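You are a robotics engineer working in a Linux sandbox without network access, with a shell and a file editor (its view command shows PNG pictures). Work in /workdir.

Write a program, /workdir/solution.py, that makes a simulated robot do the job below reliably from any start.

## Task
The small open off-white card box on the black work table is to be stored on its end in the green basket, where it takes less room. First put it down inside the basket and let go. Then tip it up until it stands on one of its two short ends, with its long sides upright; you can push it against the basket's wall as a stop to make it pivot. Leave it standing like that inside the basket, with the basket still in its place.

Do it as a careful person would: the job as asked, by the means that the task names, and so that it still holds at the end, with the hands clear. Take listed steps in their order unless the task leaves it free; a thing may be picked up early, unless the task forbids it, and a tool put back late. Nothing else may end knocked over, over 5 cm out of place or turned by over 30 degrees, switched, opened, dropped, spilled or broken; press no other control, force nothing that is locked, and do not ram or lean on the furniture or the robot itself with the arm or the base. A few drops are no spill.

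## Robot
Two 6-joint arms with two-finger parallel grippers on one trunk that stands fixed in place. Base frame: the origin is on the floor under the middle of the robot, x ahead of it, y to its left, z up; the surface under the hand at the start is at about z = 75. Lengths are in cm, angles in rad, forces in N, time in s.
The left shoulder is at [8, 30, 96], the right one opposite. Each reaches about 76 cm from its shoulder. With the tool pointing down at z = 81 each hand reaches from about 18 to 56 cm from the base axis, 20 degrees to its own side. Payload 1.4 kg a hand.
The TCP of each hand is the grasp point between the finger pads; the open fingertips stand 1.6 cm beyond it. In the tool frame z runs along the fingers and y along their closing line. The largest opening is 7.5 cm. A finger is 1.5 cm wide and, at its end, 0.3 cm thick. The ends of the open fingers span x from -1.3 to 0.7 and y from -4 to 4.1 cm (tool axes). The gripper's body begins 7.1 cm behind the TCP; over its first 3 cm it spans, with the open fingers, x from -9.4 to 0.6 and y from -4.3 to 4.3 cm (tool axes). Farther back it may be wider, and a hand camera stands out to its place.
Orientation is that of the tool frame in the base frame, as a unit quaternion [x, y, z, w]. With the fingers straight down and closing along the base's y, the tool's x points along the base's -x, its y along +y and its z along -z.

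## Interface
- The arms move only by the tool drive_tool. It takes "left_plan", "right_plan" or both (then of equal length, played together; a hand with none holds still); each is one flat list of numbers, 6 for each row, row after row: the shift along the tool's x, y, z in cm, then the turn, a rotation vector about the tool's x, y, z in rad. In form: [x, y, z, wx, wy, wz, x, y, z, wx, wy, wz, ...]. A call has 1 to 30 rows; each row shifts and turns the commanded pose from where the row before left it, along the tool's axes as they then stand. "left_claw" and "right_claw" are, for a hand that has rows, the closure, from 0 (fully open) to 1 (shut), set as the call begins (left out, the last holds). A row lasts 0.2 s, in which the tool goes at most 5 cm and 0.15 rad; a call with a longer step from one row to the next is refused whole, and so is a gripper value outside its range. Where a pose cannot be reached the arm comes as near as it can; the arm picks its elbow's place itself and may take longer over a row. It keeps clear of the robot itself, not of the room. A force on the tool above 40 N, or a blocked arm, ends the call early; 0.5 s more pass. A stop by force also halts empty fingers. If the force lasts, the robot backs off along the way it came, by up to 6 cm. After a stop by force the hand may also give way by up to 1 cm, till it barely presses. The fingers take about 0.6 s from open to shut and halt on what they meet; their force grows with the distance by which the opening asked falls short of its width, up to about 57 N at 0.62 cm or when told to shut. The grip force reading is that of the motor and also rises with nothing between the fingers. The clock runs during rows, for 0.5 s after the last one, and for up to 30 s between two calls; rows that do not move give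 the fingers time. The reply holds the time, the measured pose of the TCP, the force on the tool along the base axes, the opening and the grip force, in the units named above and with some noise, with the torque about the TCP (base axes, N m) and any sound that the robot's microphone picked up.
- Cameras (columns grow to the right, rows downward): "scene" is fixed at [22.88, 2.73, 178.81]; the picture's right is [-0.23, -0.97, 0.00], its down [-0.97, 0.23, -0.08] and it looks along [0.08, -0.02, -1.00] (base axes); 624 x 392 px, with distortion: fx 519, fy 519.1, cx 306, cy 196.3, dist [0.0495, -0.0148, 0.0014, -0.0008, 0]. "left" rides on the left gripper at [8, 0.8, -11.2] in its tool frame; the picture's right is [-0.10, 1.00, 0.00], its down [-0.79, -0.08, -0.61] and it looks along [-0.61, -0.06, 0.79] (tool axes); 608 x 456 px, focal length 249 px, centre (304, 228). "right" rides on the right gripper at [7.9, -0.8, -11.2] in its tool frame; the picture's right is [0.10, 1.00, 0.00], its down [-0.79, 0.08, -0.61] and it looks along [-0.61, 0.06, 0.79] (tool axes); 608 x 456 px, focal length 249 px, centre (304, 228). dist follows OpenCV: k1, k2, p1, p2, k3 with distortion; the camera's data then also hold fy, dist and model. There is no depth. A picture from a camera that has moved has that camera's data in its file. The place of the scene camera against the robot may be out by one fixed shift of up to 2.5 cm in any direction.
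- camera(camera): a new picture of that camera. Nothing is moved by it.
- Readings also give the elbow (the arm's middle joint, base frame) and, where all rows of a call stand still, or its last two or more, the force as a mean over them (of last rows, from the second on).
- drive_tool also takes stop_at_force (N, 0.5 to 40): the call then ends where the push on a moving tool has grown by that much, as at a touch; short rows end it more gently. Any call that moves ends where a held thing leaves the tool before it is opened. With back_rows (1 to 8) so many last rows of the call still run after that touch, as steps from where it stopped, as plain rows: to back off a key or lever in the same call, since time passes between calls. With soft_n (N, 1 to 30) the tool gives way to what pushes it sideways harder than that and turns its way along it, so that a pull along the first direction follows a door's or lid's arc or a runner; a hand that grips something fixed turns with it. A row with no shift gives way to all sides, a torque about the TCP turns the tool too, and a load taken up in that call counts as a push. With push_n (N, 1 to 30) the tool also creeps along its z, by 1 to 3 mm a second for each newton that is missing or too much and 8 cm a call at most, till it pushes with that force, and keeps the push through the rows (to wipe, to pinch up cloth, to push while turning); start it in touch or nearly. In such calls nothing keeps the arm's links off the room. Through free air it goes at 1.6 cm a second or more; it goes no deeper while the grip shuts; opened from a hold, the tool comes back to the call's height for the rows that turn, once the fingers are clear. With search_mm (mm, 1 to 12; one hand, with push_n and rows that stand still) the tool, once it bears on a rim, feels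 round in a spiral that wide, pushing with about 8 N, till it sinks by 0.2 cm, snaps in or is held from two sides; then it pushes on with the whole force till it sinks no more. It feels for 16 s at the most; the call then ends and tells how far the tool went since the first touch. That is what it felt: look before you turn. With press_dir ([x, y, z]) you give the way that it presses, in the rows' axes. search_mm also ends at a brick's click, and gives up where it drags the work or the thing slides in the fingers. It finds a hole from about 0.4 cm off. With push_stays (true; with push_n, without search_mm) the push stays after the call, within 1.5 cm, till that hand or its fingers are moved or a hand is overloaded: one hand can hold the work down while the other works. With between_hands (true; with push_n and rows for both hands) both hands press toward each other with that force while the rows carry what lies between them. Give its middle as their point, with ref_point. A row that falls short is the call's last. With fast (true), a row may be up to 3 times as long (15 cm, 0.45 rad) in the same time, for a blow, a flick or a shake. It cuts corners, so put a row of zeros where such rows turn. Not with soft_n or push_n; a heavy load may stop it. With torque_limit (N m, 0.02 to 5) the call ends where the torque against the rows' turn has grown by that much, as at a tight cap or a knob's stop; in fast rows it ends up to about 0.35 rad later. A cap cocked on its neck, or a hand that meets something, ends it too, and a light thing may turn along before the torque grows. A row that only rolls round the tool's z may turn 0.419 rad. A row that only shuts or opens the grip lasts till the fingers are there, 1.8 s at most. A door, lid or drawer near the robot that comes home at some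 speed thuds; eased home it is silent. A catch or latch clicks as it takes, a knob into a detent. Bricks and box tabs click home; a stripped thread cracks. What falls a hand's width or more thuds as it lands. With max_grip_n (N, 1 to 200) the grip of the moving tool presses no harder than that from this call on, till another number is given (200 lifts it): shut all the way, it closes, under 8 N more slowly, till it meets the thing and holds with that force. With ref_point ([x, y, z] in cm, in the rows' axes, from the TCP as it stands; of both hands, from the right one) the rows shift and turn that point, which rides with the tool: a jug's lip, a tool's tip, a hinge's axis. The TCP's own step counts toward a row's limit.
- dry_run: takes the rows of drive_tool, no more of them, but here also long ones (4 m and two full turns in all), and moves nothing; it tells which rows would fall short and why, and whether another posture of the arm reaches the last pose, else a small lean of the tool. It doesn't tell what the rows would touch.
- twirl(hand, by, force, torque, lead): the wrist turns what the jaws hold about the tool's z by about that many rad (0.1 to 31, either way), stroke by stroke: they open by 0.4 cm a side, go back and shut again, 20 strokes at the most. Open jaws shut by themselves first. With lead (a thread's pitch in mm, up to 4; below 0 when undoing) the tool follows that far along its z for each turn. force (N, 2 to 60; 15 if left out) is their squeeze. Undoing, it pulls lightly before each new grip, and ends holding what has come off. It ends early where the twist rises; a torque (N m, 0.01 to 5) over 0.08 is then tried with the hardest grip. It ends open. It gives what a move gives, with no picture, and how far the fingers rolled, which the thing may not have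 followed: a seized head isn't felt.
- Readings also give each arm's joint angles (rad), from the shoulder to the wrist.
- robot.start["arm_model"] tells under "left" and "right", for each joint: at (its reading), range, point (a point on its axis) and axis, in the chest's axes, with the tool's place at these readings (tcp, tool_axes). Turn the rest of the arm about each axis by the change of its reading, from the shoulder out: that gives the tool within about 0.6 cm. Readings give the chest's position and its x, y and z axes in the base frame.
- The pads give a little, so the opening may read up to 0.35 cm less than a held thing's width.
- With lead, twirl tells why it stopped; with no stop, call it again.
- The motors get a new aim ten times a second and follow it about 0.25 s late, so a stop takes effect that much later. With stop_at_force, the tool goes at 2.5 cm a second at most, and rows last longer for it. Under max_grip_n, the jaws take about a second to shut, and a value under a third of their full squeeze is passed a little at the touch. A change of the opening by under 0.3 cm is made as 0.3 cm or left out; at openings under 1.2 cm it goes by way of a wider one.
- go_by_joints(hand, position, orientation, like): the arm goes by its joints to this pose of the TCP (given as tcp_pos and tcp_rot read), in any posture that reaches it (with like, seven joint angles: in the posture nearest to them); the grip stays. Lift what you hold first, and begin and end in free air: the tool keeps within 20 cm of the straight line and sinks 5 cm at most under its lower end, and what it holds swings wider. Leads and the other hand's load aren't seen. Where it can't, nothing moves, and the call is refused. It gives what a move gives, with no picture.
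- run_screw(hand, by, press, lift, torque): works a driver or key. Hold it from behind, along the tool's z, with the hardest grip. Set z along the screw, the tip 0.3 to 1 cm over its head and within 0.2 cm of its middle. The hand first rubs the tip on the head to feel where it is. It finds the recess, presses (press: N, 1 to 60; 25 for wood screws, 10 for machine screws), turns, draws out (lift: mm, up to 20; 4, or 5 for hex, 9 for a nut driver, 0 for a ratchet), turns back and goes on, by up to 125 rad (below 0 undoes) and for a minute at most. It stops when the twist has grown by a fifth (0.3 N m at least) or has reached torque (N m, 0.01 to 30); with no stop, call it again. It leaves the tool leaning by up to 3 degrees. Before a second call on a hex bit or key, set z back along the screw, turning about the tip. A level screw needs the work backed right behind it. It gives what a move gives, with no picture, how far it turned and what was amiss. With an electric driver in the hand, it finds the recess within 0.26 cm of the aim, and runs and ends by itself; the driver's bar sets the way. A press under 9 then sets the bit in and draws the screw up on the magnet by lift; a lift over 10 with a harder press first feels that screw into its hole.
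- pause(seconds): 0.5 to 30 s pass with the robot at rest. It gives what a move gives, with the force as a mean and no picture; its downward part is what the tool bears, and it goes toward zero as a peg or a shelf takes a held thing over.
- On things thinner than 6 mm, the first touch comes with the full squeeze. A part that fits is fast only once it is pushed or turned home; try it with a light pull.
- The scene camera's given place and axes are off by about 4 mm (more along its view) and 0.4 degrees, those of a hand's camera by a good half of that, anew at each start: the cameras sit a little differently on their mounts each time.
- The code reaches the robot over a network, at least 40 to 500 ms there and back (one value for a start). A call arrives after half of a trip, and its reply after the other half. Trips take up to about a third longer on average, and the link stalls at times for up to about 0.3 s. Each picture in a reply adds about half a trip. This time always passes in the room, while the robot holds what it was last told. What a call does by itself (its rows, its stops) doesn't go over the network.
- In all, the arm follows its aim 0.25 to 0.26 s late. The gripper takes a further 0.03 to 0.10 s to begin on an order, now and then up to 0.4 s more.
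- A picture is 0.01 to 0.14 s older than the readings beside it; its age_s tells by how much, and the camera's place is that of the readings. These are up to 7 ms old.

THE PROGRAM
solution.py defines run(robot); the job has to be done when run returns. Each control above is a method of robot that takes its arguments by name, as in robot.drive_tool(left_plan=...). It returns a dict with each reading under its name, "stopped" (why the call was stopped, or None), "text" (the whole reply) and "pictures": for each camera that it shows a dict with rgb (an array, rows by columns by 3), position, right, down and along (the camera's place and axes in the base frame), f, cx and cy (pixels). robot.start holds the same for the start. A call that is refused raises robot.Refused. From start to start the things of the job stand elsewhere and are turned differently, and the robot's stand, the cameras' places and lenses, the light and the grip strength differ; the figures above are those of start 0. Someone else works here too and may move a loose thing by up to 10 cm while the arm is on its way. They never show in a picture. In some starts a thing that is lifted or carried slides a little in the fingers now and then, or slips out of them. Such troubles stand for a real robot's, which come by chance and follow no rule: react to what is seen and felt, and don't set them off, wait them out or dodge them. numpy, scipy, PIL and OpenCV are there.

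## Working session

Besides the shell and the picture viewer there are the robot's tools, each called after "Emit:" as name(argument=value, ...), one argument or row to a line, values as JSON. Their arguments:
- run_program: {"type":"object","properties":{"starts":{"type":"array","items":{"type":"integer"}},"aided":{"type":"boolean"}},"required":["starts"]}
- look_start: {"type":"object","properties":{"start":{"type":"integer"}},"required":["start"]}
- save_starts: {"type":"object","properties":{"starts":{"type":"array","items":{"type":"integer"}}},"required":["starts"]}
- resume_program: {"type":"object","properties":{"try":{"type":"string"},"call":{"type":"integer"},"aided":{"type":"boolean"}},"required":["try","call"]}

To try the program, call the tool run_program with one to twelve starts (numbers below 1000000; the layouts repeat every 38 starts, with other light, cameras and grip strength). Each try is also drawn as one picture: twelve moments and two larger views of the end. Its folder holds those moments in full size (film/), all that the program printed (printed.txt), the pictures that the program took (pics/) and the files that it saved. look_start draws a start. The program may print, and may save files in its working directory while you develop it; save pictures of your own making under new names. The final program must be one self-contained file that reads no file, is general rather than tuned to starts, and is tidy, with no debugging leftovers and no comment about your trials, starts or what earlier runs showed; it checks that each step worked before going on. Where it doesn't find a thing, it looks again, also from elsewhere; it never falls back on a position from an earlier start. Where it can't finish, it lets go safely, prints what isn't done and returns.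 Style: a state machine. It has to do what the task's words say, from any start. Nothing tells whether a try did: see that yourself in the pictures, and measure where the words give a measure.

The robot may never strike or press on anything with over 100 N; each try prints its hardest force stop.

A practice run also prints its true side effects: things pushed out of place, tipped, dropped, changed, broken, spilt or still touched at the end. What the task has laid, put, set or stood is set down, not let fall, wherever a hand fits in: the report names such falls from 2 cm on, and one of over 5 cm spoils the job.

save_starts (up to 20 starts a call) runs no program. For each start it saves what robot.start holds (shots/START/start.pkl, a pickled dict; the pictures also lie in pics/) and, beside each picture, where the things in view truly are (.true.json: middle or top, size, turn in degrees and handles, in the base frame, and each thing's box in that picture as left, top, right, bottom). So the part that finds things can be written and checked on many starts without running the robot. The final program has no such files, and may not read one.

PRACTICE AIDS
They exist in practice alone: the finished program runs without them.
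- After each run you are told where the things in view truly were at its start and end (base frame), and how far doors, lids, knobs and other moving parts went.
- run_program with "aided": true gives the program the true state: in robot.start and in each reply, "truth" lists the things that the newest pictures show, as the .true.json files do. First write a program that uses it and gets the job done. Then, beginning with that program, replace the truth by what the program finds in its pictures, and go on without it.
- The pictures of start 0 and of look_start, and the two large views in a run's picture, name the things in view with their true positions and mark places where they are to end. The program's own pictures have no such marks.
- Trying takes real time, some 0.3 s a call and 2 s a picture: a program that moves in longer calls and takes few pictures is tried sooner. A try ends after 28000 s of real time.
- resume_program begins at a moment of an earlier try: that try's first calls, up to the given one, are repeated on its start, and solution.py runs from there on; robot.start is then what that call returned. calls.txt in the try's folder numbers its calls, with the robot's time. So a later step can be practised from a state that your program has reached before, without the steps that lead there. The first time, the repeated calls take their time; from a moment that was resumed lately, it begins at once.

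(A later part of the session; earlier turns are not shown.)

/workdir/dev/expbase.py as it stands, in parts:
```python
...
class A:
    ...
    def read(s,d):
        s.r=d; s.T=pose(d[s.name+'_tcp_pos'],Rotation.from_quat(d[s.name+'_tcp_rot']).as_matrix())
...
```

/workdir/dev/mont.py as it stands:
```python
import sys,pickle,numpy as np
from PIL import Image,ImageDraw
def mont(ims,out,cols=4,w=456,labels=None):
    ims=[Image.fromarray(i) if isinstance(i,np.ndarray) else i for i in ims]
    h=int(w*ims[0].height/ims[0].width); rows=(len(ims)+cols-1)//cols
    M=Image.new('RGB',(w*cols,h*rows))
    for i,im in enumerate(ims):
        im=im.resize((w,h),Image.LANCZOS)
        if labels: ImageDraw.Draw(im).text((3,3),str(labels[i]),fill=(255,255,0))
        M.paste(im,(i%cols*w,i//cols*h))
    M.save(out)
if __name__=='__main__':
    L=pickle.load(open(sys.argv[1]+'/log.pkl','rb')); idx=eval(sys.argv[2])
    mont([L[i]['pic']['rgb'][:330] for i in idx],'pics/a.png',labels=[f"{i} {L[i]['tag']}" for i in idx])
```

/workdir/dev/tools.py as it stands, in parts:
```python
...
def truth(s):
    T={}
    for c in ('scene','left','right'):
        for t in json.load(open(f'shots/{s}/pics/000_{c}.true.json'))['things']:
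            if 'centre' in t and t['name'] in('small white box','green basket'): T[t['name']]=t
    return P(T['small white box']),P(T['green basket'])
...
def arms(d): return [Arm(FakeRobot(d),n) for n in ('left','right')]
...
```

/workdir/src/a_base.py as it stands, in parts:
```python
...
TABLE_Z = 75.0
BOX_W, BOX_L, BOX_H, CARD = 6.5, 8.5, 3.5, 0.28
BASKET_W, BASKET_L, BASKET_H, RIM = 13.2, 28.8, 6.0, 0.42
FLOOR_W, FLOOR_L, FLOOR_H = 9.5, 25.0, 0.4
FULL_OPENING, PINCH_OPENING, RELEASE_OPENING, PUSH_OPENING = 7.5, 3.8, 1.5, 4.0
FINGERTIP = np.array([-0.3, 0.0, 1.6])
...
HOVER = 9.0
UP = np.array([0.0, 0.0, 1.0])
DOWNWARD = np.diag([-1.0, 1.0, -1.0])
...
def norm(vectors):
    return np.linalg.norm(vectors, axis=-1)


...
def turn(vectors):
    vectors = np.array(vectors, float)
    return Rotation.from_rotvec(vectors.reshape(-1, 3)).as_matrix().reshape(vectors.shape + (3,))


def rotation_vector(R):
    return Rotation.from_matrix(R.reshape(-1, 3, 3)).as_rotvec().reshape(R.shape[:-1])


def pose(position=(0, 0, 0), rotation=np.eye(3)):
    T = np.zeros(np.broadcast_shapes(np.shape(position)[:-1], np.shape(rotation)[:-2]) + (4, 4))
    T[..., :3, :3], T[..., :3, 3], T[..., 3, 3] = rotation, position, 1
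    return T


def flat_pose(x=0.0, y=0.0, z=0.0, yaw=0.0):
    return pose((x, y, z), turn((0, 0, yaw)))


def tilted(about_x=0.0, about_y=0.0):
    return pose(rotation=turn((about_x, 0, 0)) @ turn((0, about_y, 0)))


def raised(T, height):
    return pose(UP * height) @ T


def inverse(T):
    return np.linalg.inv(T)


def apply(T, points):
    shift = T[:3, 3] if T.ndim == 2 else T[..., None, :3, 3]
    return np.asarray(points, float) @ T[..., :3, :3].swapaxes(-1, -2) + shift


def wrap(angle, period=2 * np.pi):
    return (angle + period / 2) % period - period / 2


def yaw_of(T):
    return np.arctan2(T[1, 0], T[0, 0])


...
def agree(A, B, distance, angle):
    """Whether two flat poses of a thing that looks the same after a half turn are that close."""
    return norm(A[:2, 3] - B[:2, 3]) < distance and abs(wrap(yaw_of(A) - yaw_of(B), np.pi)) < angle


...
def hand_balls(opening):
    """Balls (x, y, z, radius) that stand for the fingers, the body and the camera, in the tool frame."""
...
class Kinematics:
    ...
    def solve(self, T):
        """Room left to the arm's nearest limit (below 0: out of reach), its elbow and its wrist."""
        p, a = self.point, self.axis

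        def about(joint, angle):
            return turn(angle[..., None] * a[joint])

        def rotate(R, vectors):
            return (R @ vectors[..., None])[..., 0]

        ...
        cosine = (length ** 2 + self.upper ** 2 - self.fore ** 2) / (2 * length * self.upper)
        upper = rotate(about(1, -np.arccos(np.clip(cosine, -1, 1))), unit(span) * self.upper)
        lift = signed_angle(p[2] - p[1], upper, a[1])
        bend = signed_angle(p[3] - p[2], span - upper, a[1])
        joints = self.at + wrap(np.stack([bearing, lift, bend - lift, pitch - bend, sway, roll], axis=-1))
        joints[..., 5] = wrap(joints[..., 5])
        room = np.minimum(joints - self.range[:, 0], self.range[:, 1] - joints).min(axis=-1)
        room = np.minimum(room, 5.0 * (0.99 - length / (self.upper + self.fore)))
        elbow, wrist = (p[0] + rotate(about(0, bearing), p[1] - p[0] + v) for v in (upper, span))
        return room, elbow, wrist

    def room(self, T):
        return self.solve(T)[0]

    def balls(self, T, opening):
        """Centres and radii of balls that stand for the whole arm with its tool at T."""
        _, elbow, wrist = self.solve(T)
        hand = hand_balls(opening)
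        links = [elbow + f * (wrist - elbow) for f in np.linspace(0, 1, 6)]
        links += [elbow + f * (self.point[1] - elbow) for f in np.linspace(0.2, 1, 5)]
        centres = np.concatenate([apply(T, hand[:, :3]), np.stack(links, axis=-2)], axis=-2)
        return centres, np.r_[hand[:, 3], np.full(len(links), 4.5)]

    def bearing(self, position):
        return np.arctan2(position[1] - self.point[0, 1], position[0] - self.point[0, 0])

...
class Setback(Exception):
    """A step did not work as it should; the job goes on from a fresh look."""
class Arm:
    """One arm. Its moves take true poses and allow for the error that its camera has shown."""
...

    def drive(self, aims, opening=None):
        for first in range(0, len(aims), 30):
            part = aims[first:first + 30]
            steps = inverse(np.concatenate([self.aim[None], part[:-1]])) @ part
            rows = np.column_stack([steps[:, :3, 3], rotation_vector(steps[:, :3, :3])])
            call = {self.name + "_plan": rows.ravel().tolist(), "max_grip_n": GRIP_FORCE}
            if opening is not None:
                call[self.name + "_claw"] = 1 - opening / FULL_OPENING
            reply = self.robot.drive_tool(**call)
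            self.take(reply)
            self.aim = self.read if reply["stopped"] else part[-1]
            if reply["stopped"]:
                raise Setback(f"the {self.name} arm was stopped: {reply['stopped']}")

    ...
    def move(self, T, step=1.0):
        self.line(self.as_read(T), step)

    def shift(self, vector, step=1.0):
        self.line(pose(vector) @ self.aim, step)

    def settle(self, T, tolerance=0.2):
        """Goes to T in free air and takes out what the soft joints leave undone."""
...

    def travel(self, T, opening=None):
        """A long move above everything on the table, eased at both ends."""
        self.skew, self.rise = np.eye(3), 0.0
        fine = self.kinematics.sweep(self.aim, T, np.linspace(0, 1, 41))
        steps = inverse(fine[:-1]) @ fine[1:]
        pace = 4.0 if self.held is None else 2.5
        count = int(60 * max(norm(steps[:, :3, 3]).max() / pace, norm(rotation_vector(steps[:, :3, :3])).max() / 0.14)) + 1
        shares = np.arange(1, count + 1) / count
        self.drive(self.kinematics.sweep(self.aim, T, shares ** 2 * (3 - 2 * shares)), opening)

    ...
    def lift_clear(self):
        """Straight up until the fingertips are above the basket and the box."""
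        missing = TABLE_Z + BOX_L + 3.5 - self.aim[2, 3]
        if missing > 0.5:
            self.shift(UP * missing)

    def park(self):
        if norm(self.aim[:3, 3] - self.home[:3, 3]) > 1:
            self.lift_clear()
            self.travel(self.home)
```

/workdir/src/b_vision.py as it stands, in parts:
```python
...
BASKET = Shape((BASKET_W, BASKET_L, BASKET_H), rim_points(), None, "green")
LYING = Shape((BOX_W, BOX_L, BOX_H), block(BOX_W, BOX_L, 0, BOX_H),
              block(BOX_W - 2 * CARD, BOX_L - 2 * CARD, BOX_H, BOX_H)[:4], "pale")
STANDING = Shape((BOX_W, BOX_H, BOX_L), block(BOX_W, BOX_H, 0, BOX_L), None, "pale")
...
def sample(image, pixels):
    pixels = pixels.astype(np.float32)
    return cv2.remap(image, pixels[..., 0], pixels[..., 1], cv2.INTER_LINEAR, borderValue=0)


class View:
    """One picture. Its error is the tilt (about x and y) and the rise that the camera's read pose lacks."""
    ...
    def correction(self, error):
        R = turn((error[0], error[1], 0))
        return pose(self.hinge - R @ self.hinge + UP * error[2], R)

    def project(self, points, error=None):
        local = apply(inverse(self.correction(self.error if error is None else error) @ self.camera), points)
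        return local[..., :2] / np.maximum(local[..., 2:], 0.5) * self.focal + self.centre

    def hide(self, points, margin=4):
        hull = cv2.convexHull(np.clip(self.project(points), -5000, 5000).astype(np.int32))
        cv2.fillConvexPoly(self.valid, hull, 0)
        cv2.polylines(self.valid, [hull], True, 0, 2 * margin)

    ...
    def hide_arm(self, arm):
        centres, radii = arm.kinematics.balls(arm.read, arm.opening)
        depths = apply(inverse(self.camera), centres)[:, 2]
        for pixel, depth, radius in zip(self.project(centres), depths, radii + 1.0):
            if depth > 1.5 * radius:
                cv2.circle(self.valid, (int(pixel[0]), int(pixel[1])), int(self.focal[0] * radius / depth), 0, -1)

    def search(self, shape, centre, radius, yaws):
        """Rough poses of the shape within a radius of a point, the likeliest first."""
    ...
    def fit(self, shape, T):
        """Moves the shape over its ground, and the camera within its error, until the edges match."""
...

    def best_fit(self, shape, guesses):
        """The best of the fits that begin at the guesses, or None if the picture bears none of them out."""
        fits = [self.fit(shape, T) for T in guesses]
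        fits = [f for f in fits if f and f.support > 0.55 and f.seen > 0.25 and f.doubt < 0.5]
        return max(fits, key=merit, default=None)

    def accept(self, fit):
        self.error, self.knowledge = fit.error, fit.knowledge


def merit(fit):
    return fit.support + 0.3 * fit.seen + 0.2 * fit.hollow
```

View /workdir/pics/a.png

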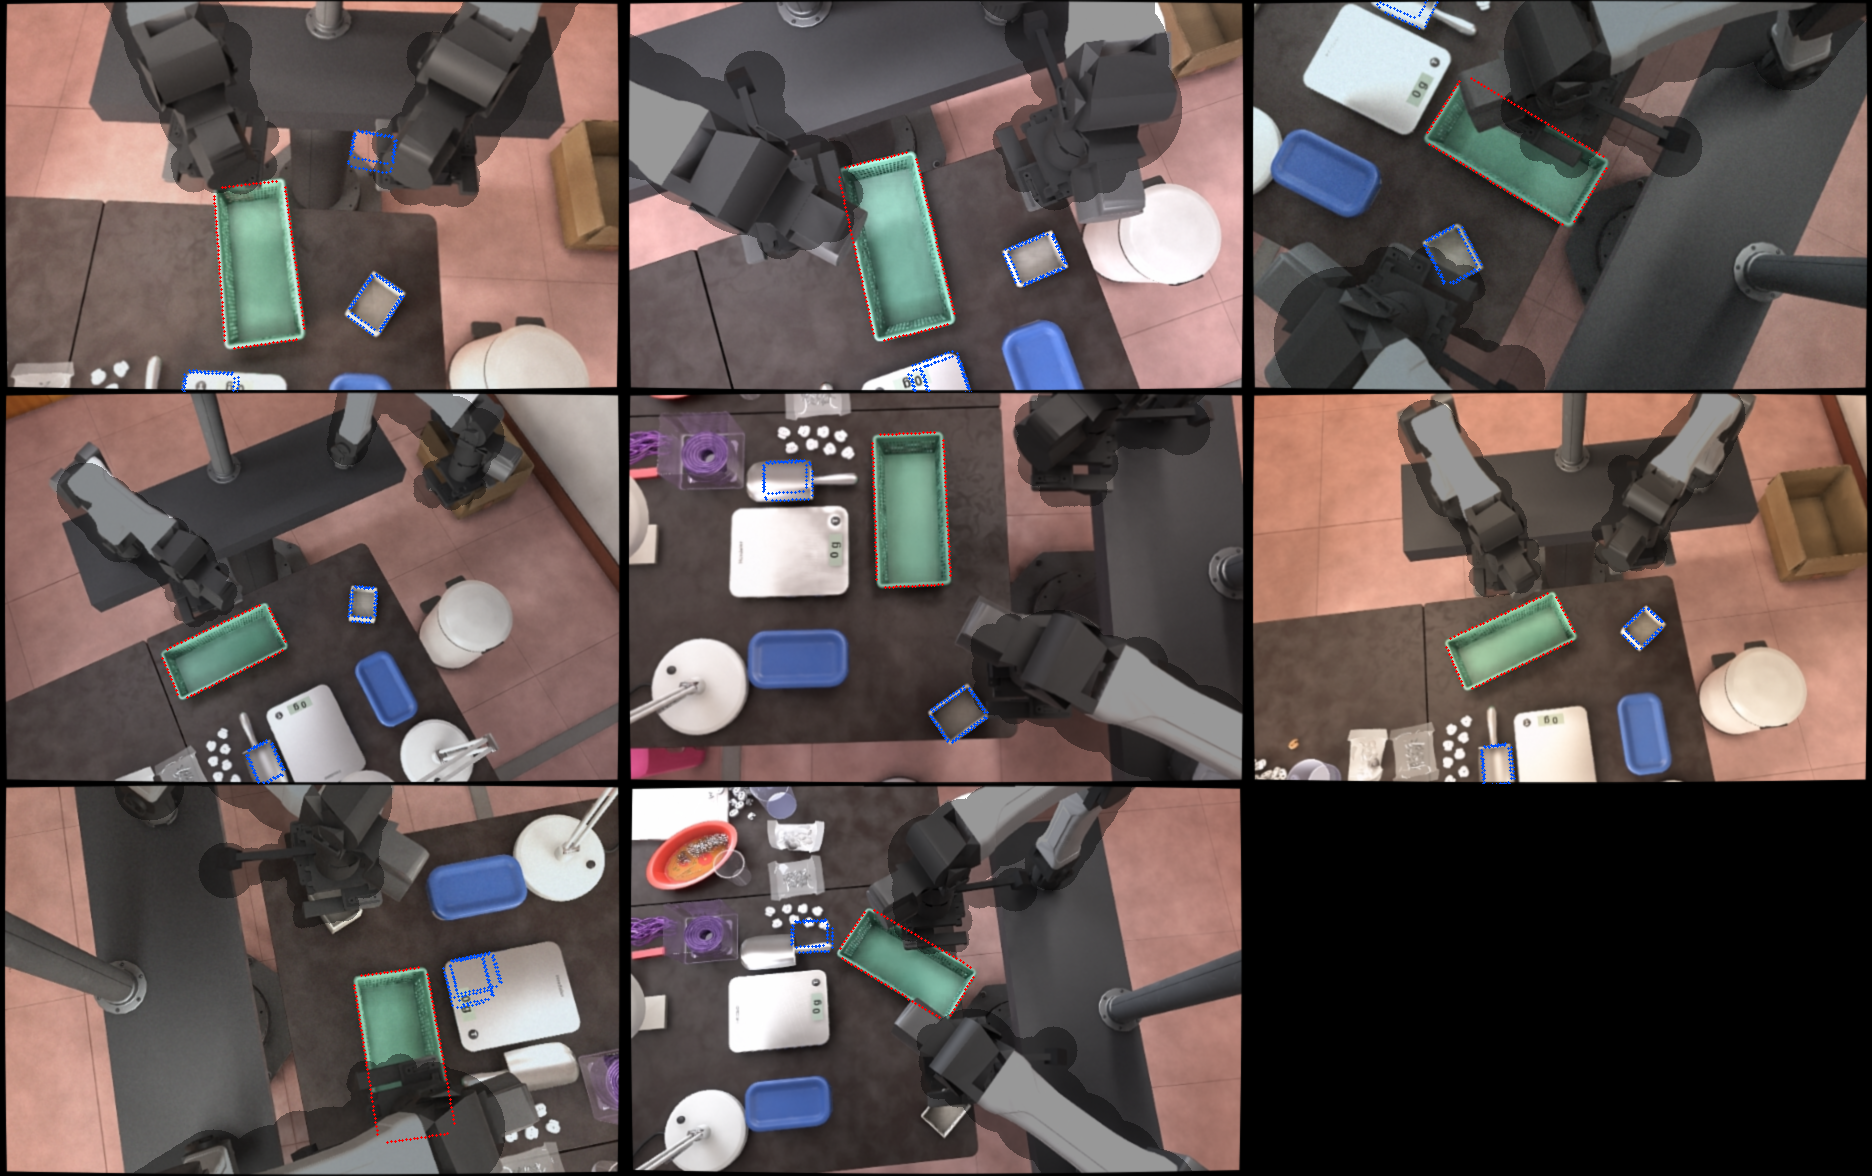

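```bash
cd /workdir; python3 - <<'EOF'
s=open('src/a_base.py').read()
s=s.replace('''        elbow, wrist = (p[0] + rotate(about(0, bearing), p[1] - p[0] + v) for v in (upper, span))
        return room, elbow, wrist
''','''        motor = span + rotate(about(1, pitch), p[4] + 0.6 * (p[4] - self.wrist) - p[3])
        return room, [p[0] + rotate(about(0, bearing), p[1] - p[0] + v) for v in (upper, span, motor)]
''').replace('''"""Room left to the arm's nearest limit (below 0: out of reach), its elbow and its wrist."""''','''"""Room left to the arm's nearest limit (below 0: out of reach); its elbow, wrist and wrist motor."""''')
s=s.replace('''        _, elbow, wrist = self.solve(T)
''','''        elbow, wrist, motor = self.solve(T)[1]
''').replace('''links = [elbow + f * (wrist - elbow) for f in np.linspace(0, 1, 6)]''','''links = [motor] + [elbow + f * (wrist - elbow) for f in np.linspace(0, 1, 6)]''')
open('src/a_base.py','w').write(s)
s=open('src/b_vision.py').read()
s=s.replace("return fit.support + 0.3 * fit.seen + 0.2 * fit.hollow","return fit.support + 0.3 * fit.seen + 0.4 * fit.hollow")
open('src/b_vision.py','w').write(s)
EOF
cat > src/c_plan.py <<'EOF'


# ---------------------------------------------------------------- planning

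Transfer = namedtuple("Transfer", "cost arm grip goal in_basket")
Tipping = namedtuple("Tipping", "cost pusher holder end finger hold")

# The pushing fingertip's aims as (distance from the wall's foot, height over the floor). They lie a
# little inside the box, so that the soft arm keeps the pad pressed on its end face.
PUSH_HEIGHT = 1.5
PIVOT_PATH = np.array([(7.3, PUSH_HEIGHT), (6.9, 3.5), (6.6, 5.3), (6.0, 6.8), (5.5, 7.4), (5.0, 7.9), (4.3, 8.2),
                       (3.6, 8.4), (2.8, 8.4), (2.0, 8.3), (1.2, 8.1), (0.3, 7.9)])
LANDING_GAP = 1.6
LEAVE_HEIGHT = 13.0


def pinches():
    """Tool poses that pinch a wall of the box, in its frame, and their costs."""
    poses, costs = [], []
    for wall, flip, tilt, slide in product(range(4), (0, np.pi), np.radians(np.arange(-40, 41, 10)), (0, -0.9)):
        middle = flat_pose(yaw=wall * np.pi / 2) @ flat_pose(y=((BOX_L, BOX_W)[wall % 2] - CARD) / 2, yaw=flip)
        poses.append(middle @ pose((slide, 0, 1.3), DOWNWARD) @ tilted(about_y=tilt) @ pose(-FINGERTIP))
        costs.append((tilt / 0.3) ** 2 + 0.3 * abs(slide) + 0.3 * (wall % 2))
    poses = np.array(poses)
    return poses, costs + tightness(wall_clearance(poses, PINCH_OPENING, BOX_W, BOX_L, BOX_H - 0.2, 0, 0.2), 0.6)


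def fingers():
    """Tool poses with one fingertip at the origin and its pad facing -y, and their costs."""
    poses, costs = [], []
    for flip, tilt, lean in product((0, 1), np.radians(np.arange(-30, 31, 10)), np.radians((0, 10, 20))):
        tip = FINGERTIP + (0, PUSH_OPENING * (0.5 - flip), 0)
        poses.append(tilted(-lean) @ flat_pose(yaw=flip * np.pi) @ pose(rotation=DOWNWARD)
                     @ tilted(about_y=tilt) @ pose(-tip))
        costs.append((tilt / 0.2) ** 2 + (lean / 0.2) ** 2)
    return np.array(poses), np.array(costs)


def wall_clearance(tools, opening, width, length, height, flare, thickness):
    """How near the hand comes to the walls of a tray; the tool poses are in the tray's frame."""
    balls = hand_balls(opening)
    x, y, z = np.moveaxis(apply(tools, balls[:, :3]), -1, 0)
    out = np.maximum(np.abs(x) - width / 2, np.abs(y) - length / 2)
    share = np.clip((out * flare + z * height) / (flare ** 2 + height ** 2), 0, 1)
    return (np.hypot(out - share * flare, z - share * height) - balls[:, 3]).min(axis=-1) - thickness


def basket_clearance(basket, tools, opening):
    flare = (BASKET_W - FLOOR_W) / 2 - RIM
    return wall_clearance(inverse(basket) @ tools, opening, FLOOR_W, FLOOR_L, BASKET_H - RIM, flare, RIM)


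def tightness(room, wanted):
    """A cost that grows as the room falls short of what is wanted; without any room it is infinite."""
    return np.where(room > 0, 6 * np.clip(1 - room / wanted, 0, 1) ** 2, np.inf)


def stance_cost(arm, tools, opening, basket, hover=HOVER):
    """The cost of coming straight down to these tool poses, by reach and by room."""
    reach = np.minimum(arm.kinematics.room(tools), arm.kinematics.room(raised(tools, hover)))
    body = hand_balls(opening)[-14:]
    over_table = (apply(tools, body[:, :3])[..., 2] - body[:, 3]).min(axis=-1) - TABLE_Z
    return (tightness(reach - 0.03, 0.3) + tightness(basket_clearance(basket, tools, opening), 1.2)
            + tightness(over_table - 1.5, 3.5))


def wall_frame(basket, end):
    """Frame at the foot of an end wall (0 or 1) on the basket's floor, with y leading away from the wall."""
    return basket @ flat_pose(z=FLOOR_H, yaw=end * np.pi) @ flat_pose(y=-FLOOR_L / 2)


def holds(arm, wall):
    """Tool poses in which shut fingers press on the far part of the floor, and their costs."""
    spots = np.array(list(product((-1.6, 0, 1.6), (20.0, 21.5, 23.0), [0.0])))
    tilt, lean, roll = np.radians(list(product(range(0, 61, 10), (-15, 0, 15), range(-100, 101, 20)))).T
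    rotations = (turn(UP * arm.kinematics.bearing(apply(wall, spots[4]))) @ turn(np.outer(-tilt, (0, 1, 0)))
                 @ turn(np.outer(lean, (1, 0, 0))) @ turn(np.outer(roll, UP)) @ DOWNWARD)
    tools = pose(apply(wall, spots)[:, None], rotations) @ pose(-FINGERTIP)
    costs = (tilt / 0.5) ** 2 + (lean / 0.4) ** 2 + (roll / 3) ** 2 + 0.1 * np.abs(spots[:, :1])
    return tools.reshape(-1, 4, 4), costs.ravel()


def plan_tipping(arms, basket, end, gap):
    """The best way to tip a box that lies this far from an end wall, or None."""
    wall = wall_frame(basket, end)
    landing = gap + BOX_L + LANDING_GAP
    tips = wall @ pose([(0, landing, PUSH_HEIGHT), (0, landing, LEAVE_HEIGHT), (0, *PIVOT_PATH[0]),
                        (0, *PIVOT_PATH[-1]), (0, 0, LEAVE_HEIGHT)])
    options = []
    for pusher, holder in (arms, arms[::-1]):
        pushes, push_costs = fingers()
        tools = tips[:, None] @ pushes
        push_costs = push_costs + stance_cost(pusher, tools, PUSH_OPENING, basket, hover=0).max(axis=0)
        presses, press_costs = holds(holder, wall)
        press_costs = press_costs + stance_cost(holder, presses, 0, basket)
        press_costs += tightness(wall_clearance(inverse(wall @ flat_pose(y=gap + BOX_L / 2)) @ presses,
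                                                0, BOX_W, BOX_L, BOX_H, 0, 0), 2.0)
        best = np.argsort(press_costs)[:200]
        held, held_radii = holder.kinematics.balls(presses[best], 0)
        for i in np.argsort(push_costs)[:4]:
            centres, radii = pusher.kinematics.balls(tools[[0, 1, 3], i], PUSH_OPENING)
            gaps = norm(held[:, :, None] - centres.reshape(-1, 3)) - held_radii[:, None] - np.tile(radii, 3)
            costs = push_costs[i] + press_costs[best] + tightness(gaps.min(axis=(1, 2)), 4.0)
            options.append(Tipping(costs.min(), pusher, holder, end, pushes[i],
                                   inverse(wall) @ presses[best[np.argmin(costs)]]))
    return cheapest(options)


def cheapest(options):
    return min((o for o in options if o and np.isfinite(o.cost)), key=lambda o: o.cost, default=None)


def berths(arms, basket):
    """Poses for the box in the basket from which it can be tipped, and their costs."""
    poses, costs = [], []
    for end, gap in product((0, 1), (1.0, 2.4)):
        tipping = plan_tipping(arms, basket, end, gap + 0.4)
        for flip, aside in product((0, np.pi), (-0.5, 0, 0.5)):
            poses.append(wall_frame(basket, end) @ flat_pose(aside, gap + BOX_L / 2, 0, flip))
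            costs.append(tipping.cost + 0.2 * gap + abs(aside) if tipping else np.inf)
    return np.array(poses), np.array(costs)


def plan_transfer(arms, basket, box, free_spots):
    """The best next move of the box: into the basket, or first to a free spot where it is better reached."""
    grips, grip_costs = pinches()
    goals, goal_costs = berths(arms, basket)
    picks = [grip_costs + stance_cost(arm, box @ grips, PINCH_OPENING, basket) for arm in arms]
    puts = [goal_costs[:, None] + stance_cost(arm, goals[:, None] @ grips, RELEASE_OPENING, basket) for arm in arms]

    def best(arm, costs, targets, in_basket):
        target, grip = np.unravel_index(np.argmin(costs), costs.shape)
        return Transfer(costs.min(), arm, grips[grip], targets[target], in_basket)

    direct = cheapest(best(arm, pick + put, goals, True) for arm, pick, put in zip(arms, picks, puts))
    if not len(free_spots) or direct and direct.cost < goal_costs.min() + 5:
        return direct
    spots = np.array([flat_pose(x, y, TABLE_Z, yaw) for x, y in free_spots for yaw in np.arange(8) * np.pi / 4])
    stops = [stance_cost(arm, spots[:, None] @ grips, PINCH_OPENING, basket) for arm in arms]
    onward = np.min([grip_costs + stop + put.min(axis=0) for stop, put in zip(stops, puts)], axis=(0, 2))
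    return cheapest([direct] + [best(arm, 4 + pick + stop + onward[:, None], spots, False)
                                for arm, pick, stop in zip(arms, picks, stops)])
EOF
cat > dev/t_p.py <<'EOF'
from tools import *
def tilt(T): return np.degrees(np.arccos(np.clip(-T[2,2],-1,1)))
for s in eval(sys.argv[1]):
    d=pickle.load(open(f'shots/{s}/start.pkl','rb')); B,S=truth(s); A=arms(d); t=time.time()
    spots=[(x,y) for x in range(28,45,4) for y in range(-12,25,4) if max(abs(apply(inverse(S),(x,y,75))[:2])-(6.6,14.4))>7]
    tr=plan_transfer(A,S,B,spots); out=f'{s} '
    if tr and not tr.in_basket:
        out+=f'RELAY {tr.arm.name} {tr.cost:.1f} tilt {tilt(tr.grip):.0f} to {tr.goal[:2,3]} '; tr=plan_transfer(A,S,tr.goal,spots)
    if not tr: print(out,'NONE',B[:2,3],S[:2,3]); continue
    y=apply(inverse(S),tr.goal[:3,3])[1]; end=int(y>0); gap=12.5-abs(y)-4.25
    tp=plan_tipping(A,S,end,gap+0.4)
    print(out,tr.arm.name,'%.1f tilt %.0f'%(tr.cost,tilt(tr.grip)),'long' if abs(tr.grip[0,3])>2.9 and abs(tr.grip[1,3])<2.5 else 'short','gap %.1f'%gap,'| push',tp.pusher.name,'%.1f tilt %.0f hold tilt %.0f'%(tp.cost,tilt(tp.finger),tilt(tp.hold)),apply(tp.hold,FINGERTIP)[:2],'%.1fs'%(time.time()-t))
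EOF
python3 dev/t_p.py "range(38)"
```

```text
0  right 2.5 tilt 0 short gap 1.0 | push right 2.3 tilt 0 hold tilt 30 [-1.6 20. ] 2.5s
1  left 14.6 tilt 20 short gap 1.0 | push right 12.2 tilt 0 hold tilt 30 [ 0.  21.5] 2.2s
2  left 4.6 tilt 30 short gap 1.0 | push right 1.3 tilt 0 hold tilt 30 [-0.  21.5] 2.4s
3 RELAY left 7.1 tilt 0 to [ 28. -12.]  right 3.1 tilt 0 short gap 1.0 | push right 2.9 tilt 10 hold tilt 30 [-1.6 20. ] 4.6s
4  right 2.6 tilt 10 short gap 1.0 | push right 2.0 tilt 0 hold tilt 30 [-1.6 20. ] 2.3s
5 RELAY left 5.8 tilt 0 to [28.  4.]  right 1.5 tilt 0 short gap 1.0 | push right 1.3 tilt 0 hold tilt 20 [ 1.6 20. ] 4.4s
6  left 5.0 tilt 10 short gap 1.0 | push left 4.3 tilt 10 hold tilt 18 [-0. 20.] 2.2s
7  left 4.3 tilt 20 short gap 1.0 | push right 2.8 tilt 0 hold tilt 20 [-0.  21.5] 2.6s
8  left 5.2 tilt 30 short gap 1.0 | push right 1.1 tilt 0 hold tilt 20 [-1.6 21.5] 2.6s
9 RELAY left 8.6 tilt 10 to [28.  4.]  right 3.4 tilt 0 short gap 1.0 | push right 3.2 tilt 10 hold tilt 20 [ 1.6 20. ] 5.0s
10  left 5.0 tilt 30 short gap 1.0 | push right 1.2 tilt 0 hold tilt 30 [ 0.  21.5] 2.6s
11  left 4.6 tilt 0 short gap 1.0 | push left 4.4 tilt 0 hold tilt 15 [ 1.6 20. ] 2.6s
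12  left 8.7 tilt 0 short gap 1.0 | push left 8.4 tilt 22 hold tilt 20 [ 1.6 21.5] 2.4s
13  right 2.7 tilt 20 short gap 1.0 | push right 1.1 tilt 0 hold tilt 20 [ 0. 20.] 2.7s
14  left 11.2 tilt 10 short gap 1.0 | push left 10.7 tilt 31 hold tilt 18 [-1.6 20. ] 2.5s
15  right 6.0 tilt 20 long gap 1.0 | push right 2.1 tilt 0 hold tilt 30 [ 0. 20.] 2.8s
16  right 4.9 tilt 20 short gap 1.0 | push right 1.8 tilt 0 hold tilt 20 [-0. 20.] 2.8s
17  right 2.4 tilt 10 short gap 1.0 | push right 1.8 tilt 0 hold tilt 20 [-1.6 20. ] 2.8s
18  left 7.0 tilt 10 long gap 1.0 | push left 5.1 tilt 10 hold tilt 18 [ 1.6 20. ] 2.7s
19  right 5.3 tilt 0 short gap 1.0 | push right 2.2 tilt 0 hold tilt 20 [-0. 20.] 2.9s
20 RELAY left 5.6 tilt 0 to [28.  4.]  right 1.6 tilt 0 short gap 1.0 | push right 1.4 tilt 0 hold tilt 20 [-0. 20.] 5.9s
21  right 3.4 tilt 10 long gap 1.0 | push right 1.2 tilt 0 hold tilt 20 [-1.6 20. ] 2.9s
22 RELAY left 7.0 tilt 0 to [ 28. -12.]  right 3.0 tilt 10 short gap 1.0 | push right 2.5 tilt 10 hold tilt 20 [-1.6 20. ] 5.5s
23  right 5.2 tilt 30 short gap 1.0 | push right 1.9 tilt 0 hold tilt 20 [-1.6 20. ] 2.8s
24  right 2.9 tilt 20 short gap 1.0 | push right 1.3 tilt 0 hold tilt 20 [ 0. 20.] 3.1s
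25  right 8.4 tilt 30 short gap 2.4 | push right 4.8 tilt 0 hold tilt 33 [-0.  21.5] 2.7s
26 RELAY left 5.7 tilt 0 to [28.  8.]  right 1.7 tilt 0 short gap 1.0 | push right 1.5 tilt 0 hold tilt 20 [ 0. 20.] 5.3s
27  right 5.1 tilt 30 short gap 1.0 | push right 1.8 tilt 0 hold tilt 30 [-0. 20.] 2.8s
28  left 2.8 tilt 0 short gap 1.0 | push left 2.6 tilt 0 hold tilt 15 [ 1.6 20. ] 2.9s
29  left 6.3 tilt 30 short gap 1.0 | push right 2.9 tilt 10 hold tilt 25 [ 0. 20.] 2.9s
30  right 2.4 tilt 10 short gap 1.0 | push right 1.8 tilt 0 hold tilt 30 [ 0. 20.] 2.9s
31  right 4.5 tilt 20 short gap 1.0 | push right 2.3 tilt 0 hold tilt 20 [-0. 20.] 2.9s
32  left 2.8 tilt 0 short gap 1.0 | push left 2.6 tilt 10 hold tilt 25 [ 0. 20.] 2.5s
33  left 7.9 tilt 10 short gap 1.0 | push left 6.8 tilt 10 hold tilt 18 [ 1.6 20. ] 2.4s
34 RELAY left 7.4 tilt 0 to [ 28. -12.]  right 3.4 tilt 0 short gap 1.0 | push right 3.2 tilt 0 hold tilt 20 [ 0. 20.] 5.3s
35  left 3.8 tilt 0 short gap 1.0 | push left 3.6 tilt 10 hold tilt 20 [ 1.6 21.5] 3.0s
36 RELAY left 6.8 tilt 0 to [ 28. -12.]  right 2.8 tilt 0 short gap 1.0 | push right 2.6 tilt 0 hold tilt 30 [-0. 20.] 6.1s
37  right 2.7 tilt 10 short gap 1.0 | push right 1.2 tilt 0 hold tilt 20 [-0. 20.] 3.5s
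```

```bash
cd /workdir; cat > src/d_job.py <<'EOF'


# ---------------------------------------------------------------- the job

WORK_MIDDLE, WORK_RADIUS = (40.0, 0.0, TABLE_Z), 46.0
ALL_YAWS = np.radians(np.arange(0, 180, 7.5))
NEAR_YAWS = np.radians(np.arange(-15, 16, 5))
MOST_SETBACKS, MOST_STEPS = 10, 120
EMPTY_OPENING = 0.1
PRESS_DEPTH = 2.0


def like(T, earlier):
    """Of the two poses a half turn apart that mean the same, the one nearer to an earlier pose."""
    if earlier is not None and np.cos(yaw_of(T) - yaw_of(earlier)) < 0:
        return T @ flat_pose(yaw=np.pi)
    return T


class Job:
    """A state machine: each state is a method that returns the next state, or None at the end."""

    def __init__(self, robot):
        self.robot = robot
        self.arms = [Arm(robot, "left"), Arm(robot, "right")]
        self.basket = self.box = self.posture = None
        self.free_spots = []
        self.transfer = self.tipping = None
        self.put_down = False

    def run(self):
        state, setbacks = self.survey, 0
        for _ in range(MOST_STEPS):
            try:
                state = state()
            except (Setback, self.robot.Refused) as trouble:
                print(f"{state.__name__}: {trouble}")
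                setbacks += 1
                state = self.recover
            if state is None:
                return
            if setbacks > MOST_SETBACKS:
                break
        self.give_up()

    # -------- seeing

    def view(self, arm=None):
        camera = "scene" if arm is None else arm.name
        view = View(self.robot.camera(camera=camera)["pictures"][camera], arm)
        for other in self.arms:
            if other is not arm:
                view.hide_arm(other)
        return view

    def in_basket(self, T):
        return self.basket is not None and np.all(
            np.abs(apply(inverse(self.basket), T[:3, 3])[:2]) < (FLOOR_W / 2, FLOOR_L / 2))

    def grounded(self, T):
        return flat_pose(*T[:2, 3], TABLE_Z + FLOOR_H * self.in_basket(T), yaw_of(T))

    def see_basket(self, view, centre=None, radius=None):
        """Finds the basket near its last place, or else anywhere within a radius of a point."""
        if centre is None:
            guesses = [self.basket] + view.search(BASKET, self.basket[:3, 3], 6, yaw_of(self.basket) + NEAR_YAWS)[:2]
        else:
            guesses = view.search(BASKET, centre, radius, ALL_YAWS)[:4]
        fit = view.best_fit(BASKET, guesses)
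        if fit is None or fit.support < 0.65:
            return False
        view.accept(fit)
        self.basket = like(fit.T, self.basket)
        return True

    def see_box(self, view, centre, radius):
        """Finds the box within a radius of a point, lying open side up or standing in the basket."""
        guesses = [self.grounded(T) for T in view.search(LYING, centre, radius, ALL_YAWS)[:5]]
        fits = [view.best_fit(LYING, guesses, hollow=0.38)]
        if self.put_down:
            guesses = view.search(STANDING, centre, radius, yaw_of(self.basket) + 2 * NEAR_YAWS)
            fits.append(view.best_fit(STANDING, [self.grounded(T) for T in guesses if self.in_basket(T)][:3]))
        fit = max(filter(None, fits), key=merit, default=None)
        if fit is None:
            return False
        view.accept(fit)
        self.box, self.posture = like(fit.T, self.box), fit.shape
        return True

    def look(self, arm):
        """Looks at the basket and the box with a hand's camera; tells whether the basket was seen."""
        view = self.view(arm)
        near = norm(self.basket[:2, 3] - arm.read[:2, 3]) < BASKET_L
        basket_seen = near and self.see_basket(view)
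        if not self.see_box(view, self.box[:3, 3], 12):
            raise Setback("the box is not where it was")
        arm.learn(view)
        return basket_seen

    def see_held_box(self, arm, view):
        """Checks that the box is in the fingers, notes how it sits there, and masks it in the view."""
        if arm.opening < EMPTY_OPENING:
            arm.held = None
            raise Setback("the box is not in the fingers")
        sagged = [arm.read @ raised(tilted(about_y=angle), drop) @ arm.held
                  for angle, drop in ((0, 0), (0, 1), (-0.25, 0), (0.25, 0))]
        fit = view.best_fit(LYING, sagged, hollow=0.2)
        if fit is not None:
            arm.held = inverse(view.correction(fit.error) @ arm.read) @ fit.T
        view.hide(apply(arm.read @ arm.held, LYING.points))

    def see_free_spots(self, view):
        """Notes where the table is bare: evenly coloured like the table round the box."""
        angles = np.linspace(0, 2 * np.pi, 40)
        ring = np.column_stack([np.cos(angles), np.sin(angles), 0 * angles])
        disc = np.linspace(0.5, 7.5, 15)[:, None, None] * ring
        table = np.median(sample(view.rgb, view.project(self.box[:3, 3] + 8 * ring[None]))[0], axis=0)
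        self.free_spots = []
        for x, y in product(range(28, 49, 4), range(-16, 25, 4)):
            pixels = view.project(disc + (x, y, TABLE_Z))
            contrast = np.log((sample(view.rgb, pixels) + 0.05) / (table + 0.05))
            if sample(view.valid, pixels).min() > 0.99 and np.abs(contrast).max() < 0.45:
                self.free_spots.append((x, y))

    # -------- states

    def survey(self):
        for arm in self.arms:
            arm.park()
        view = self.view()
        basket_seen = self.see_basket(view, WORK_MIDDLE, WORK_RADIUS)
        if basket_seen and self.see_box(view, WORK_MIDDLE, WORK_RADIUS):
            self.see_free_spots(view)
            return self.plan
        return self.scan

    def scan(self):
        """Looks over the table with the hands' cameras."""
        basket_seen = box_seen = False
        for arm in self.arms:
            for distance, bearing in ((36, -0.7), (46, -0.6), (44, -0.1), (32, 0.1)):
                spot = flat_pose(*arm.kinematics.point[0, :2], TABLE_Z, bearing * arm.side) @ flat_pose(distance)
                arm.travel(raised(spot @ tilted(about_y=-0.01 * (distance - 20)) @ pose(rotation=DOWNWARD), 21))
                view = self.view(arm)
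                basket_seen |= self.see_basket(view, spot[:3, 3], 25)
                box_seen |= self.see_box(view, spot[:3, 3], 25)
                if basket_seen and box_seen:
                    return self.plan
            arm.park()
        raise Setback("the basket was not found" if box_seen else "the box was not found")

    def plan(self):
        if self.posture is STANDING:
            return self.finish
        self.put_down = self.put_down and self.in_basket(self.box)
        self.tipping = None
        if self.put_down:
            local = inverse(self.basket) @ self.box
            if abs(wrap(yaw_of(local), np.pi)) < 0.2:
                gap = (FLOOR_L - BOX_L) / 2 - abs(local[1, 3])
                self.tipping = plan_tipping(self.arms, self.basket, int(local[1, 3] > 0), max(gap, 0))
        self.transfer = plan_pick(self.arms, self.basket, self.box, self.free_spots)
        if self.tipping and (self.transfer is None or self.tipping.cost < self.transfer.cost + 5):
            return self.hold
        if self.transfer is None:
            raise Setback("the hands cannot bring the box to a place where they can tip it")
        return self.approach

    def approach(self):
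        arm, expected = self.transfer.arm, self.box
        for other in self.arms:
            if other is not arm:
                other.park()
        arm.lift_clear()
        arm.travel(raised(self.box @ self.transfer.grip, HOVER), PINCH_OPENING)
        self.look(arm)
        return self.pinch if self.posture is LYING and agree(self.box, expected, 3.5, 0.25) else self.plan

    def pinch(self):
        arm, grip, expected = self.transfer.arm, self.transfer.grip, self.box
        arm.settle(raised(self.box @ grip, 4.5), tolerance=0.5)
        self.look(arm)
        if not agree(self.box, expected, 2.0, 0.15):
            arm.shift(UP * (HOVER - 4.5))
            return self.plan
        arm.settle(raised(self.box @ grip, 3.5))
        arm.lower(self.box @ grip)
        arm.grip(0)
        if not EMPTY_OPENING < arm.opening < 3 * CARD:
            raise Setback("the fingers did not close on a wall of the box")
        arm.held = inverse(grip)
        self.put_down = False
        arm.shift(UP * (HOVER + 0.8))
        self.see_held_box(arm, self.view(arm))
        return self.carry

    def carry(self):
        arm, goal, expected = self.transfer.arm, self.transfer.goal, self.basket
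        arm.travel(raised(goal @ self.transfer.grip, HOVER + 0.5))
        view = self.view(arm)
        self.see_held_box(arm, view)
        if self.transfer.in_basket:
            basket_seen = self.see_basket(view)
            if not basket_seen and not self.see_basket(self.view(), WORK_MIDDLE, WORK_RADIUS):
                raise Setback("the basket is not where it was")
            if not agree(self.basket, expected, 3.5, 0.2):
                return self.redirect
            arm.learn(view)
            self.transfer = self.transfer._replace(goal=self.basket @ inverse(expected) @ goal)
        return self.set_down

    def redirect(self):
        """Chooses a new place for the box in hand, as the basket has been moved."""
        transfer = plan_put(self.arms, self.basket, self.transfer, self.free_spots)
        if transfer is None:
            raise Setback("the basket has been moved out of reach")
        self.transfer = transfer
        return self.carry

    def set_down(self):
        arm = self.transfer.arm
        self.release(arm, self.transfer.goal)
        self.box = self.transfer.goal
        self.look(arm)
        self.put_down = self.in_basket(self.box)
        return self.plan

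    def release(self, arm, goal):
        """Lowers the held box until it rests at the goal, lets go and rises."""
        tool = goal @ inverse(arm.held)
        arm.settle(raised(tool, BASKET_H + 1))
        arm.lower(raised(tool, 1.2))
        arm.shift(-UP * 2.0, step=0.3)
        if arm.tool[2, 3] > tool[2, 3] + 1.0:
            raise Setback("the box came down on something")
        arm.grip(RELEASE_OPENING)
        arm.held = None
        arm.shift(UP * (HOVER + 2))

    def hold(self):
        """Brings both hands over the basket and presses its floor down with one of them."""
        pusher, holder, expected = self.tipping.pusher, self.tipping.holder, self.basket
        wall = wall_frame(self.basket, self.tipping.end)
        moves = [(pusher, self.fingertip(0, self.landing()[1], LEAVE_HEIGHT - 2), PUSH_OPENING),
                 (holder, raised(wall @ self.tipping.hold, HOVER + 1), 0)]
        for arm, T, opening in sorted(moves, key=lambda move: move[0].parked()):
            arm.lift_clear()
            arm.travel(T, opening)
        view = self.view(holder)
        if self.see_basket(view):
            holder.learn(view)
        if not agree(self.basket, expected, 3.5, 0.2):
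            raise Setback("the basket has been moved")
        press = wall_frame(self.basket, self.tipping.end) @ self.tipping.hold
        holder.settle(raised(press, BASKET_H + 1))
        holder.lower(raised(press, 1.2))
        holder.shift(-UP * (1.2 + PRESS_DEPTH), step=0.4)
        if abs(holder.tool[2, 3] - press[2, 3]) > 1.2:
            raise Setback("the holding hand did not meet the basket's floor")
        return self.get_behind

    def landing(self):
        """Where the pushing fingertip goes down behind the box: sideways, and from the wall's foot."""
        x, y, _ = apply(inverse(wall_frame(self.basket, self.tipping.end)), self.box[:3, 3])
        return x, y + BOX_L / 2 + LANDING_GAP

    def fingertip(self, aside, distance, height):
        return wall_frame(self.basket, self.tipping.end) @ pose((aside, distance, height)) @ self.tipping.finger

    def get_behind(self):
        """Lowers the pushing finger behind the box; the other finger goes inside it."""
        pusher, expected = self.tipping.pusher, self.box
        true_yaw = yaw_of(self.basket) if self.see_basket(self.view()) else None
        if not self.look(pusher):
            raise Setback("the basket's wall cannot be seen")
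        if self.posture is not LYING or not agree(self.box, expected, 3.5, 0.3):
            raise Setback("the box has been moved")
        if true_yaw is not None:
            twist = pusher.learn_twist(np.clip(wrap(true_yaw - yaw_of(self.basket), np.pi), -0.15, 0.15))
            self.basket, self.box = twist @ self.basket, twist @ self.box
        pusher.settle(self.fingertip(*self.landing(), BASKET_H + 0.5))
        pusher.lower(self.fingertip(*self.landing(), PUSH_HEIGHT))
        return self.tip_up

    def tip_up(self):
        pusher, aside = self.tipping.pusher, self.landing()[0]
        for distance, height in PIVOT_PATH:
            pusher.move(self.fingertip(aside, distance, height), step=0.4)
        pusher.move(self.fingertip(aside, PIVOT_PATH[-1, 0] + 0.5, 10.5), step=0.5)
        pusher.move(self.fingertip(aside, 3.0, LEAVE_HEIGHT + 1))
        self.tipping.holder.lift_clear()
        self.box = wall_frame(self.basket, self.tipping.end) @ flat_pose(aside, BOX_H)
        self.look(pusher)
        if self.posture is not STANDING:
            raise Setback("the box did not stay up")
        return self.finish

    def finish(self):
        for arm in self.arms:
            arm.park()
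        print("Done: the box stands on its end in the basket.")

    def recover(self):
        """Puts a held box back where it was taken, and frees both hands."""
        for arm in self.arms:
            if arm.held is not None and arm.opening > EMPTY_OPENING:
                arm.lift_clear()
                arm.travel(raised(self.box @ inverse(arm.held), HOVER))
                self.release(arm, self.box)
            elif EMPTY_OPENING < arm.opening < 1:
                arm.grip(RELEASE_OPENING)
            arm.held = None
            arm.lift_clear()
        return self.survey

    def give_up(self):
        try:
            self.recover()
            for arm in self.arms:
                arm.park()
        except (Setback, self.robot.Refused) as trouble:
            print(f"give_up: {trouble}")
        print("Not done: the box is in the basket but does not stand on its end." if self.put_down
              else "Not done: the box has not been put into the basket, nor stood on its end.")


def run(robot):
    Job(robot).run()
EOF
python3 - <<'EOF'
s=open('src/a_base.py').read()
s=s.replace('''    def travel(self, T, opening=None):''','''    def lower(self, T):
        """Goes down to T, which should be free to reach."""
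        self.shift(T[:3, 3] - self.tool[:3, 3], step=0.7)
        if self.tool[2, 3] > T[2, 3] + 1.5:
            raise Setback(f"the {self.name} hand met something on its way down")
        miss = T[:3, 3] - self.tool[:3, 3]
        if norm(miss) > 0.25:
            self.shift(0.9 * miss)

    def travel(self, T, opening=None):''')
s=s.replace('''    def drive(self, aims, opening=None):''','''    def learn(self, view):
        self.skew, self.rise = turn((view.error[0], view.error[1], 0)), view.error[2]

    def learn_twist(self, angle):
        """Adds an error about the vertical; returns the motion that corrects what the camera has seen."""
        self.skew = turn(UP * angle) @ self.skew
        return flat_pose(*self.read[:3, 3], angle) @ pose(-self.read[:3, 3])

    def drive(self, aims, opening=None):''')
s=s.replace('''    def park(self):
        if norm(self.aim[:3, 3] - self.home[:3, 3]) > 1:
''','''    def parked(self):
        return norm(self.aim[:3, 3] - self.home[:3, 3]) < 1

    def park(self):
        if not self.parked():
''')
open('src/a_base.py','w').write(s)
s=open('src/b_vision.py').read()
s=s.replace("def best_fit(self, shape, guesses):","def best_fit(self, shape, guesses, hollow=0.0):").replace("and f.doubt < 0.5]","and f.doubt < 0.5 and f.hollow >= hollow]")
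open('src/b_vision.py','w').write(s)
s=open('src/c_plan.py').read()
i=s.index('def plan_transfer')
s=s[:i]+'''def plan_transfer(arms, basket, free_spots, grips, pick_costs):
    """The best next move of the box: into the basket, or first to a free spot where it is better reached."""
    all_grips, grip_costs = pinches()
    goals, goal_costs = berths(arms, basket)

    def into_basket(arm, grips):
        return goal_costs[:, None] + stance_cost(arm, goals[:, None] @ grips, RELEASE_OPENING, basket)

    def best(arm, costs, targets, in_basket):
        target, grip = np.unravel_index(np.argmin(costs), costs.shape)
        return Transfer(costs.min(), arm, grips[grip], targets[target], in_basket)

    direct = cheapest(best(arm, pick + into_basket(arm, grips), goals, True) for arm, pick in pick_costs.items())
    spots = np.array([flat_pose(x, y, TABLE_Z, yaw) for x, y in free_spots for yaw in np.arange(8) * np.pi / 4
                      if np.any(np.abs(apply(inverse(basket), (x, y, 0))[:2]) > (BASKET_W / 2 + 7, BASKET_L / 2 + 7))])
    if not len(spots) or direct and direct.cost < goal_costs.min() + 5:
        return direct

    def on_table(arm, grips):
        return stance_cost(arm, spots[:, None] @ grips, PINCH_OPENING, basket)

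    onward = np.min([grip_costs + on_table(arm, all_grips) + into_basket(arm, all_grips).min(axis=0)
                     for arm in arms], axis=(0, 2))
    return cheapest([direct] + [best(arm, 4 + pick + on_table(arm, grips) + onward[:, None], spots, False)
                                for arm, pick in pick_costs.items()])


def plan_pick(arms, basket, box, free_spots):
    grips, costs = pinches()
    return plan_transfer(arms, basket, free_spots, grips,
                         {arm: costs + stance_cost(arm, box @ grips, PINCH_OPENING, basket) for arm in arms})


def plan_put(arms, basket, transfer, free_spots):
    return plan_transfer(arms, basket, free_spots, transfer.grip[None], {transfer.arm: 0.0})
'''
open('src/c_plan.py','w').write(s)
EOF
cat > src/z_debug.py <<'EOF'


# ======== DEBUG
import pickle as _pk, functools as _ft, traceback as _tb
np.set_printoptions(precision=2, suppress=True, linewidth=200)
_LOG=[]; _TXT=[]; _TR={}; _J=[None]
def _say(*a): _TXT.append(' '.join(str(x) for x in a))
class _Spy:
    def __init__(s,r): s.r=r; s.start=r.start; s.Refused=r.Refused; s.n=0; s.note(r.start)
    def note(s,d):
        for t in d.get('truth',[]):
            if 'centre' in t and t['name'] in('small white box','green basket'): _TR[t['name'][:5]]=t
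    def __getattr__(s,k):
        def f(**kw):
            d=getattr(s.r,k)(**kw); s.n+=1; s.note(d); s.last=d
            if k=='camera':
                c=kw['camera']; j=_J[0]
                _LOG.append(dict(n=s.n,state=j.now,cam=c,pic=d['pictures'][c],truth=dict(_TR),box=j.box,basket=j.basket,put_down=j.put_down,arms={a.name:(a.read,a.opening,a.held) for a in j.arms}))
                _say('  pic',len(_LOG)-1,c,_true())
            return d
        return f
def _true():
    b,k=_TR.get('small'),_TR.get('green')
    return '' if not b or not k else f"TRUE box {b['centre']} {b['yaw']} t{b['tilt']} bk {k['centre']} {k['yaw']} t{k['tilt']}"
def _p(T): return None if T is None else '(%.1f %.1f %.1f y%.0f)'%(*T[:3,3],np.degrees(yaw_of(T)))
def _wrap_state(name):
    f=getattr(Job,name)
    @_ft.wraps(f)
    def g(self):
        self.now=name; _say(f'[{self.robot.n}]',name,'box',_p(self.box),'bk',_p(self.basket)); _SEQ.append(name[:4])
        try: return f(self)
        except Exception as e: _say('  !!',repr(e)); _SEQ.append('!'); raise
    setattr(Job,name,g)
_SEQ=[]
for _n in 'survey scan plan approach pinch carry redirect set_down hold get_behind tip_up finish recover'.split(): _wrap_state(_n)
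_bf=View.best_fit
def _best(self,shape,guesses,**kw):
    f=_bf(self,shape,guesses,**kw)
    nm='basket' if shape is BASKET else 'lying' if shape is LYING else 'standing' if shape is STANDING else 'other'
    _say('    fit',nm,None if f is None else _p(f.T)+' sup %.2f seen %.2f dbt %.2f hol %.2f err %s'%(f.support,f.seen,f.doubt,f.hollow,np.r_[np.degrees(f.error[:2]),f.error[2]]))
    return f
View.best_fit=_best
_dr=Arm.drive
def _drive(self,aims,opening=None):
    try: _dr(self,aims,opening)
    finally:
        j=_J[0]; x=''
        if j.now in('tip_up','get_behind') and self is j.tipping.pusher:
            W=inverse(wall_frame(j.basket,j.tipping.end)); x='tip %s'%((W@self.tool@inverse(j.tipping.finger))[:3,3])
            b,k=_TR.get('small'),_TR.get('green')
            if b and k:
                K=like(flat_pose(*k['centre'][:2],75,np.radians(k['yaw'])),j.basket)
                x+=' box %s t%s y%s bk %s %s'%(apply(inverse(wall_frame(K,j.tipping.end)),b['centre']),b['tilt'],b['yaw'],k['centre'],k['yaw'])
        _say('   ',self.name[0],len(aims),'at',self.read[:3,3],'lag',self.read[:3,3]-aims[-1][:3,3],'op',self.opening,x)
Arm.drive=_drive
_sh=Job.see_held_box
def _held(self,arm,view):
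    _sh(self,arm,view); D=self.transfer.grip@arm.held
    _say('    held shift',D[:3,3],'rot',np.degrees(rotation_vector(D[:3,:3])))
Job.see_held_box=_held
def run(robot):
    r=_Spy(robot); j=Job(r); _J[0]=j; j.now='init'
    try: j.run()
    except Exception: _tb.print_exc(); _say(_tb.format_exc())
    finally:
        open('trace.txt','w').write('\n'.join(_TXT)+'\n'); _pk.dump(dict(log=_LOG,start={k:v for k,v in robot.start.items() if k!='pictures'}),open('log.pkl','wb'))
        print(' '.join(_SEQ))
EOF
cat > build.sh <<'EOF'
#!/bin/bash
cd /workdir
if [ "$1" = final ]; then cat src/[a-d]_*.py > solution.py; else cat src/[a-d]_*.py src/z_debug.py > solution.py; fi
python3 -c "import ast;ast.parse(open('solution.py').read())"
EOF
chmod +x build.sh; ./build.sh; python3 -m pyflakes solution.py 2>&1 | head
```

```text
python3.13: No module named pyflakes
```

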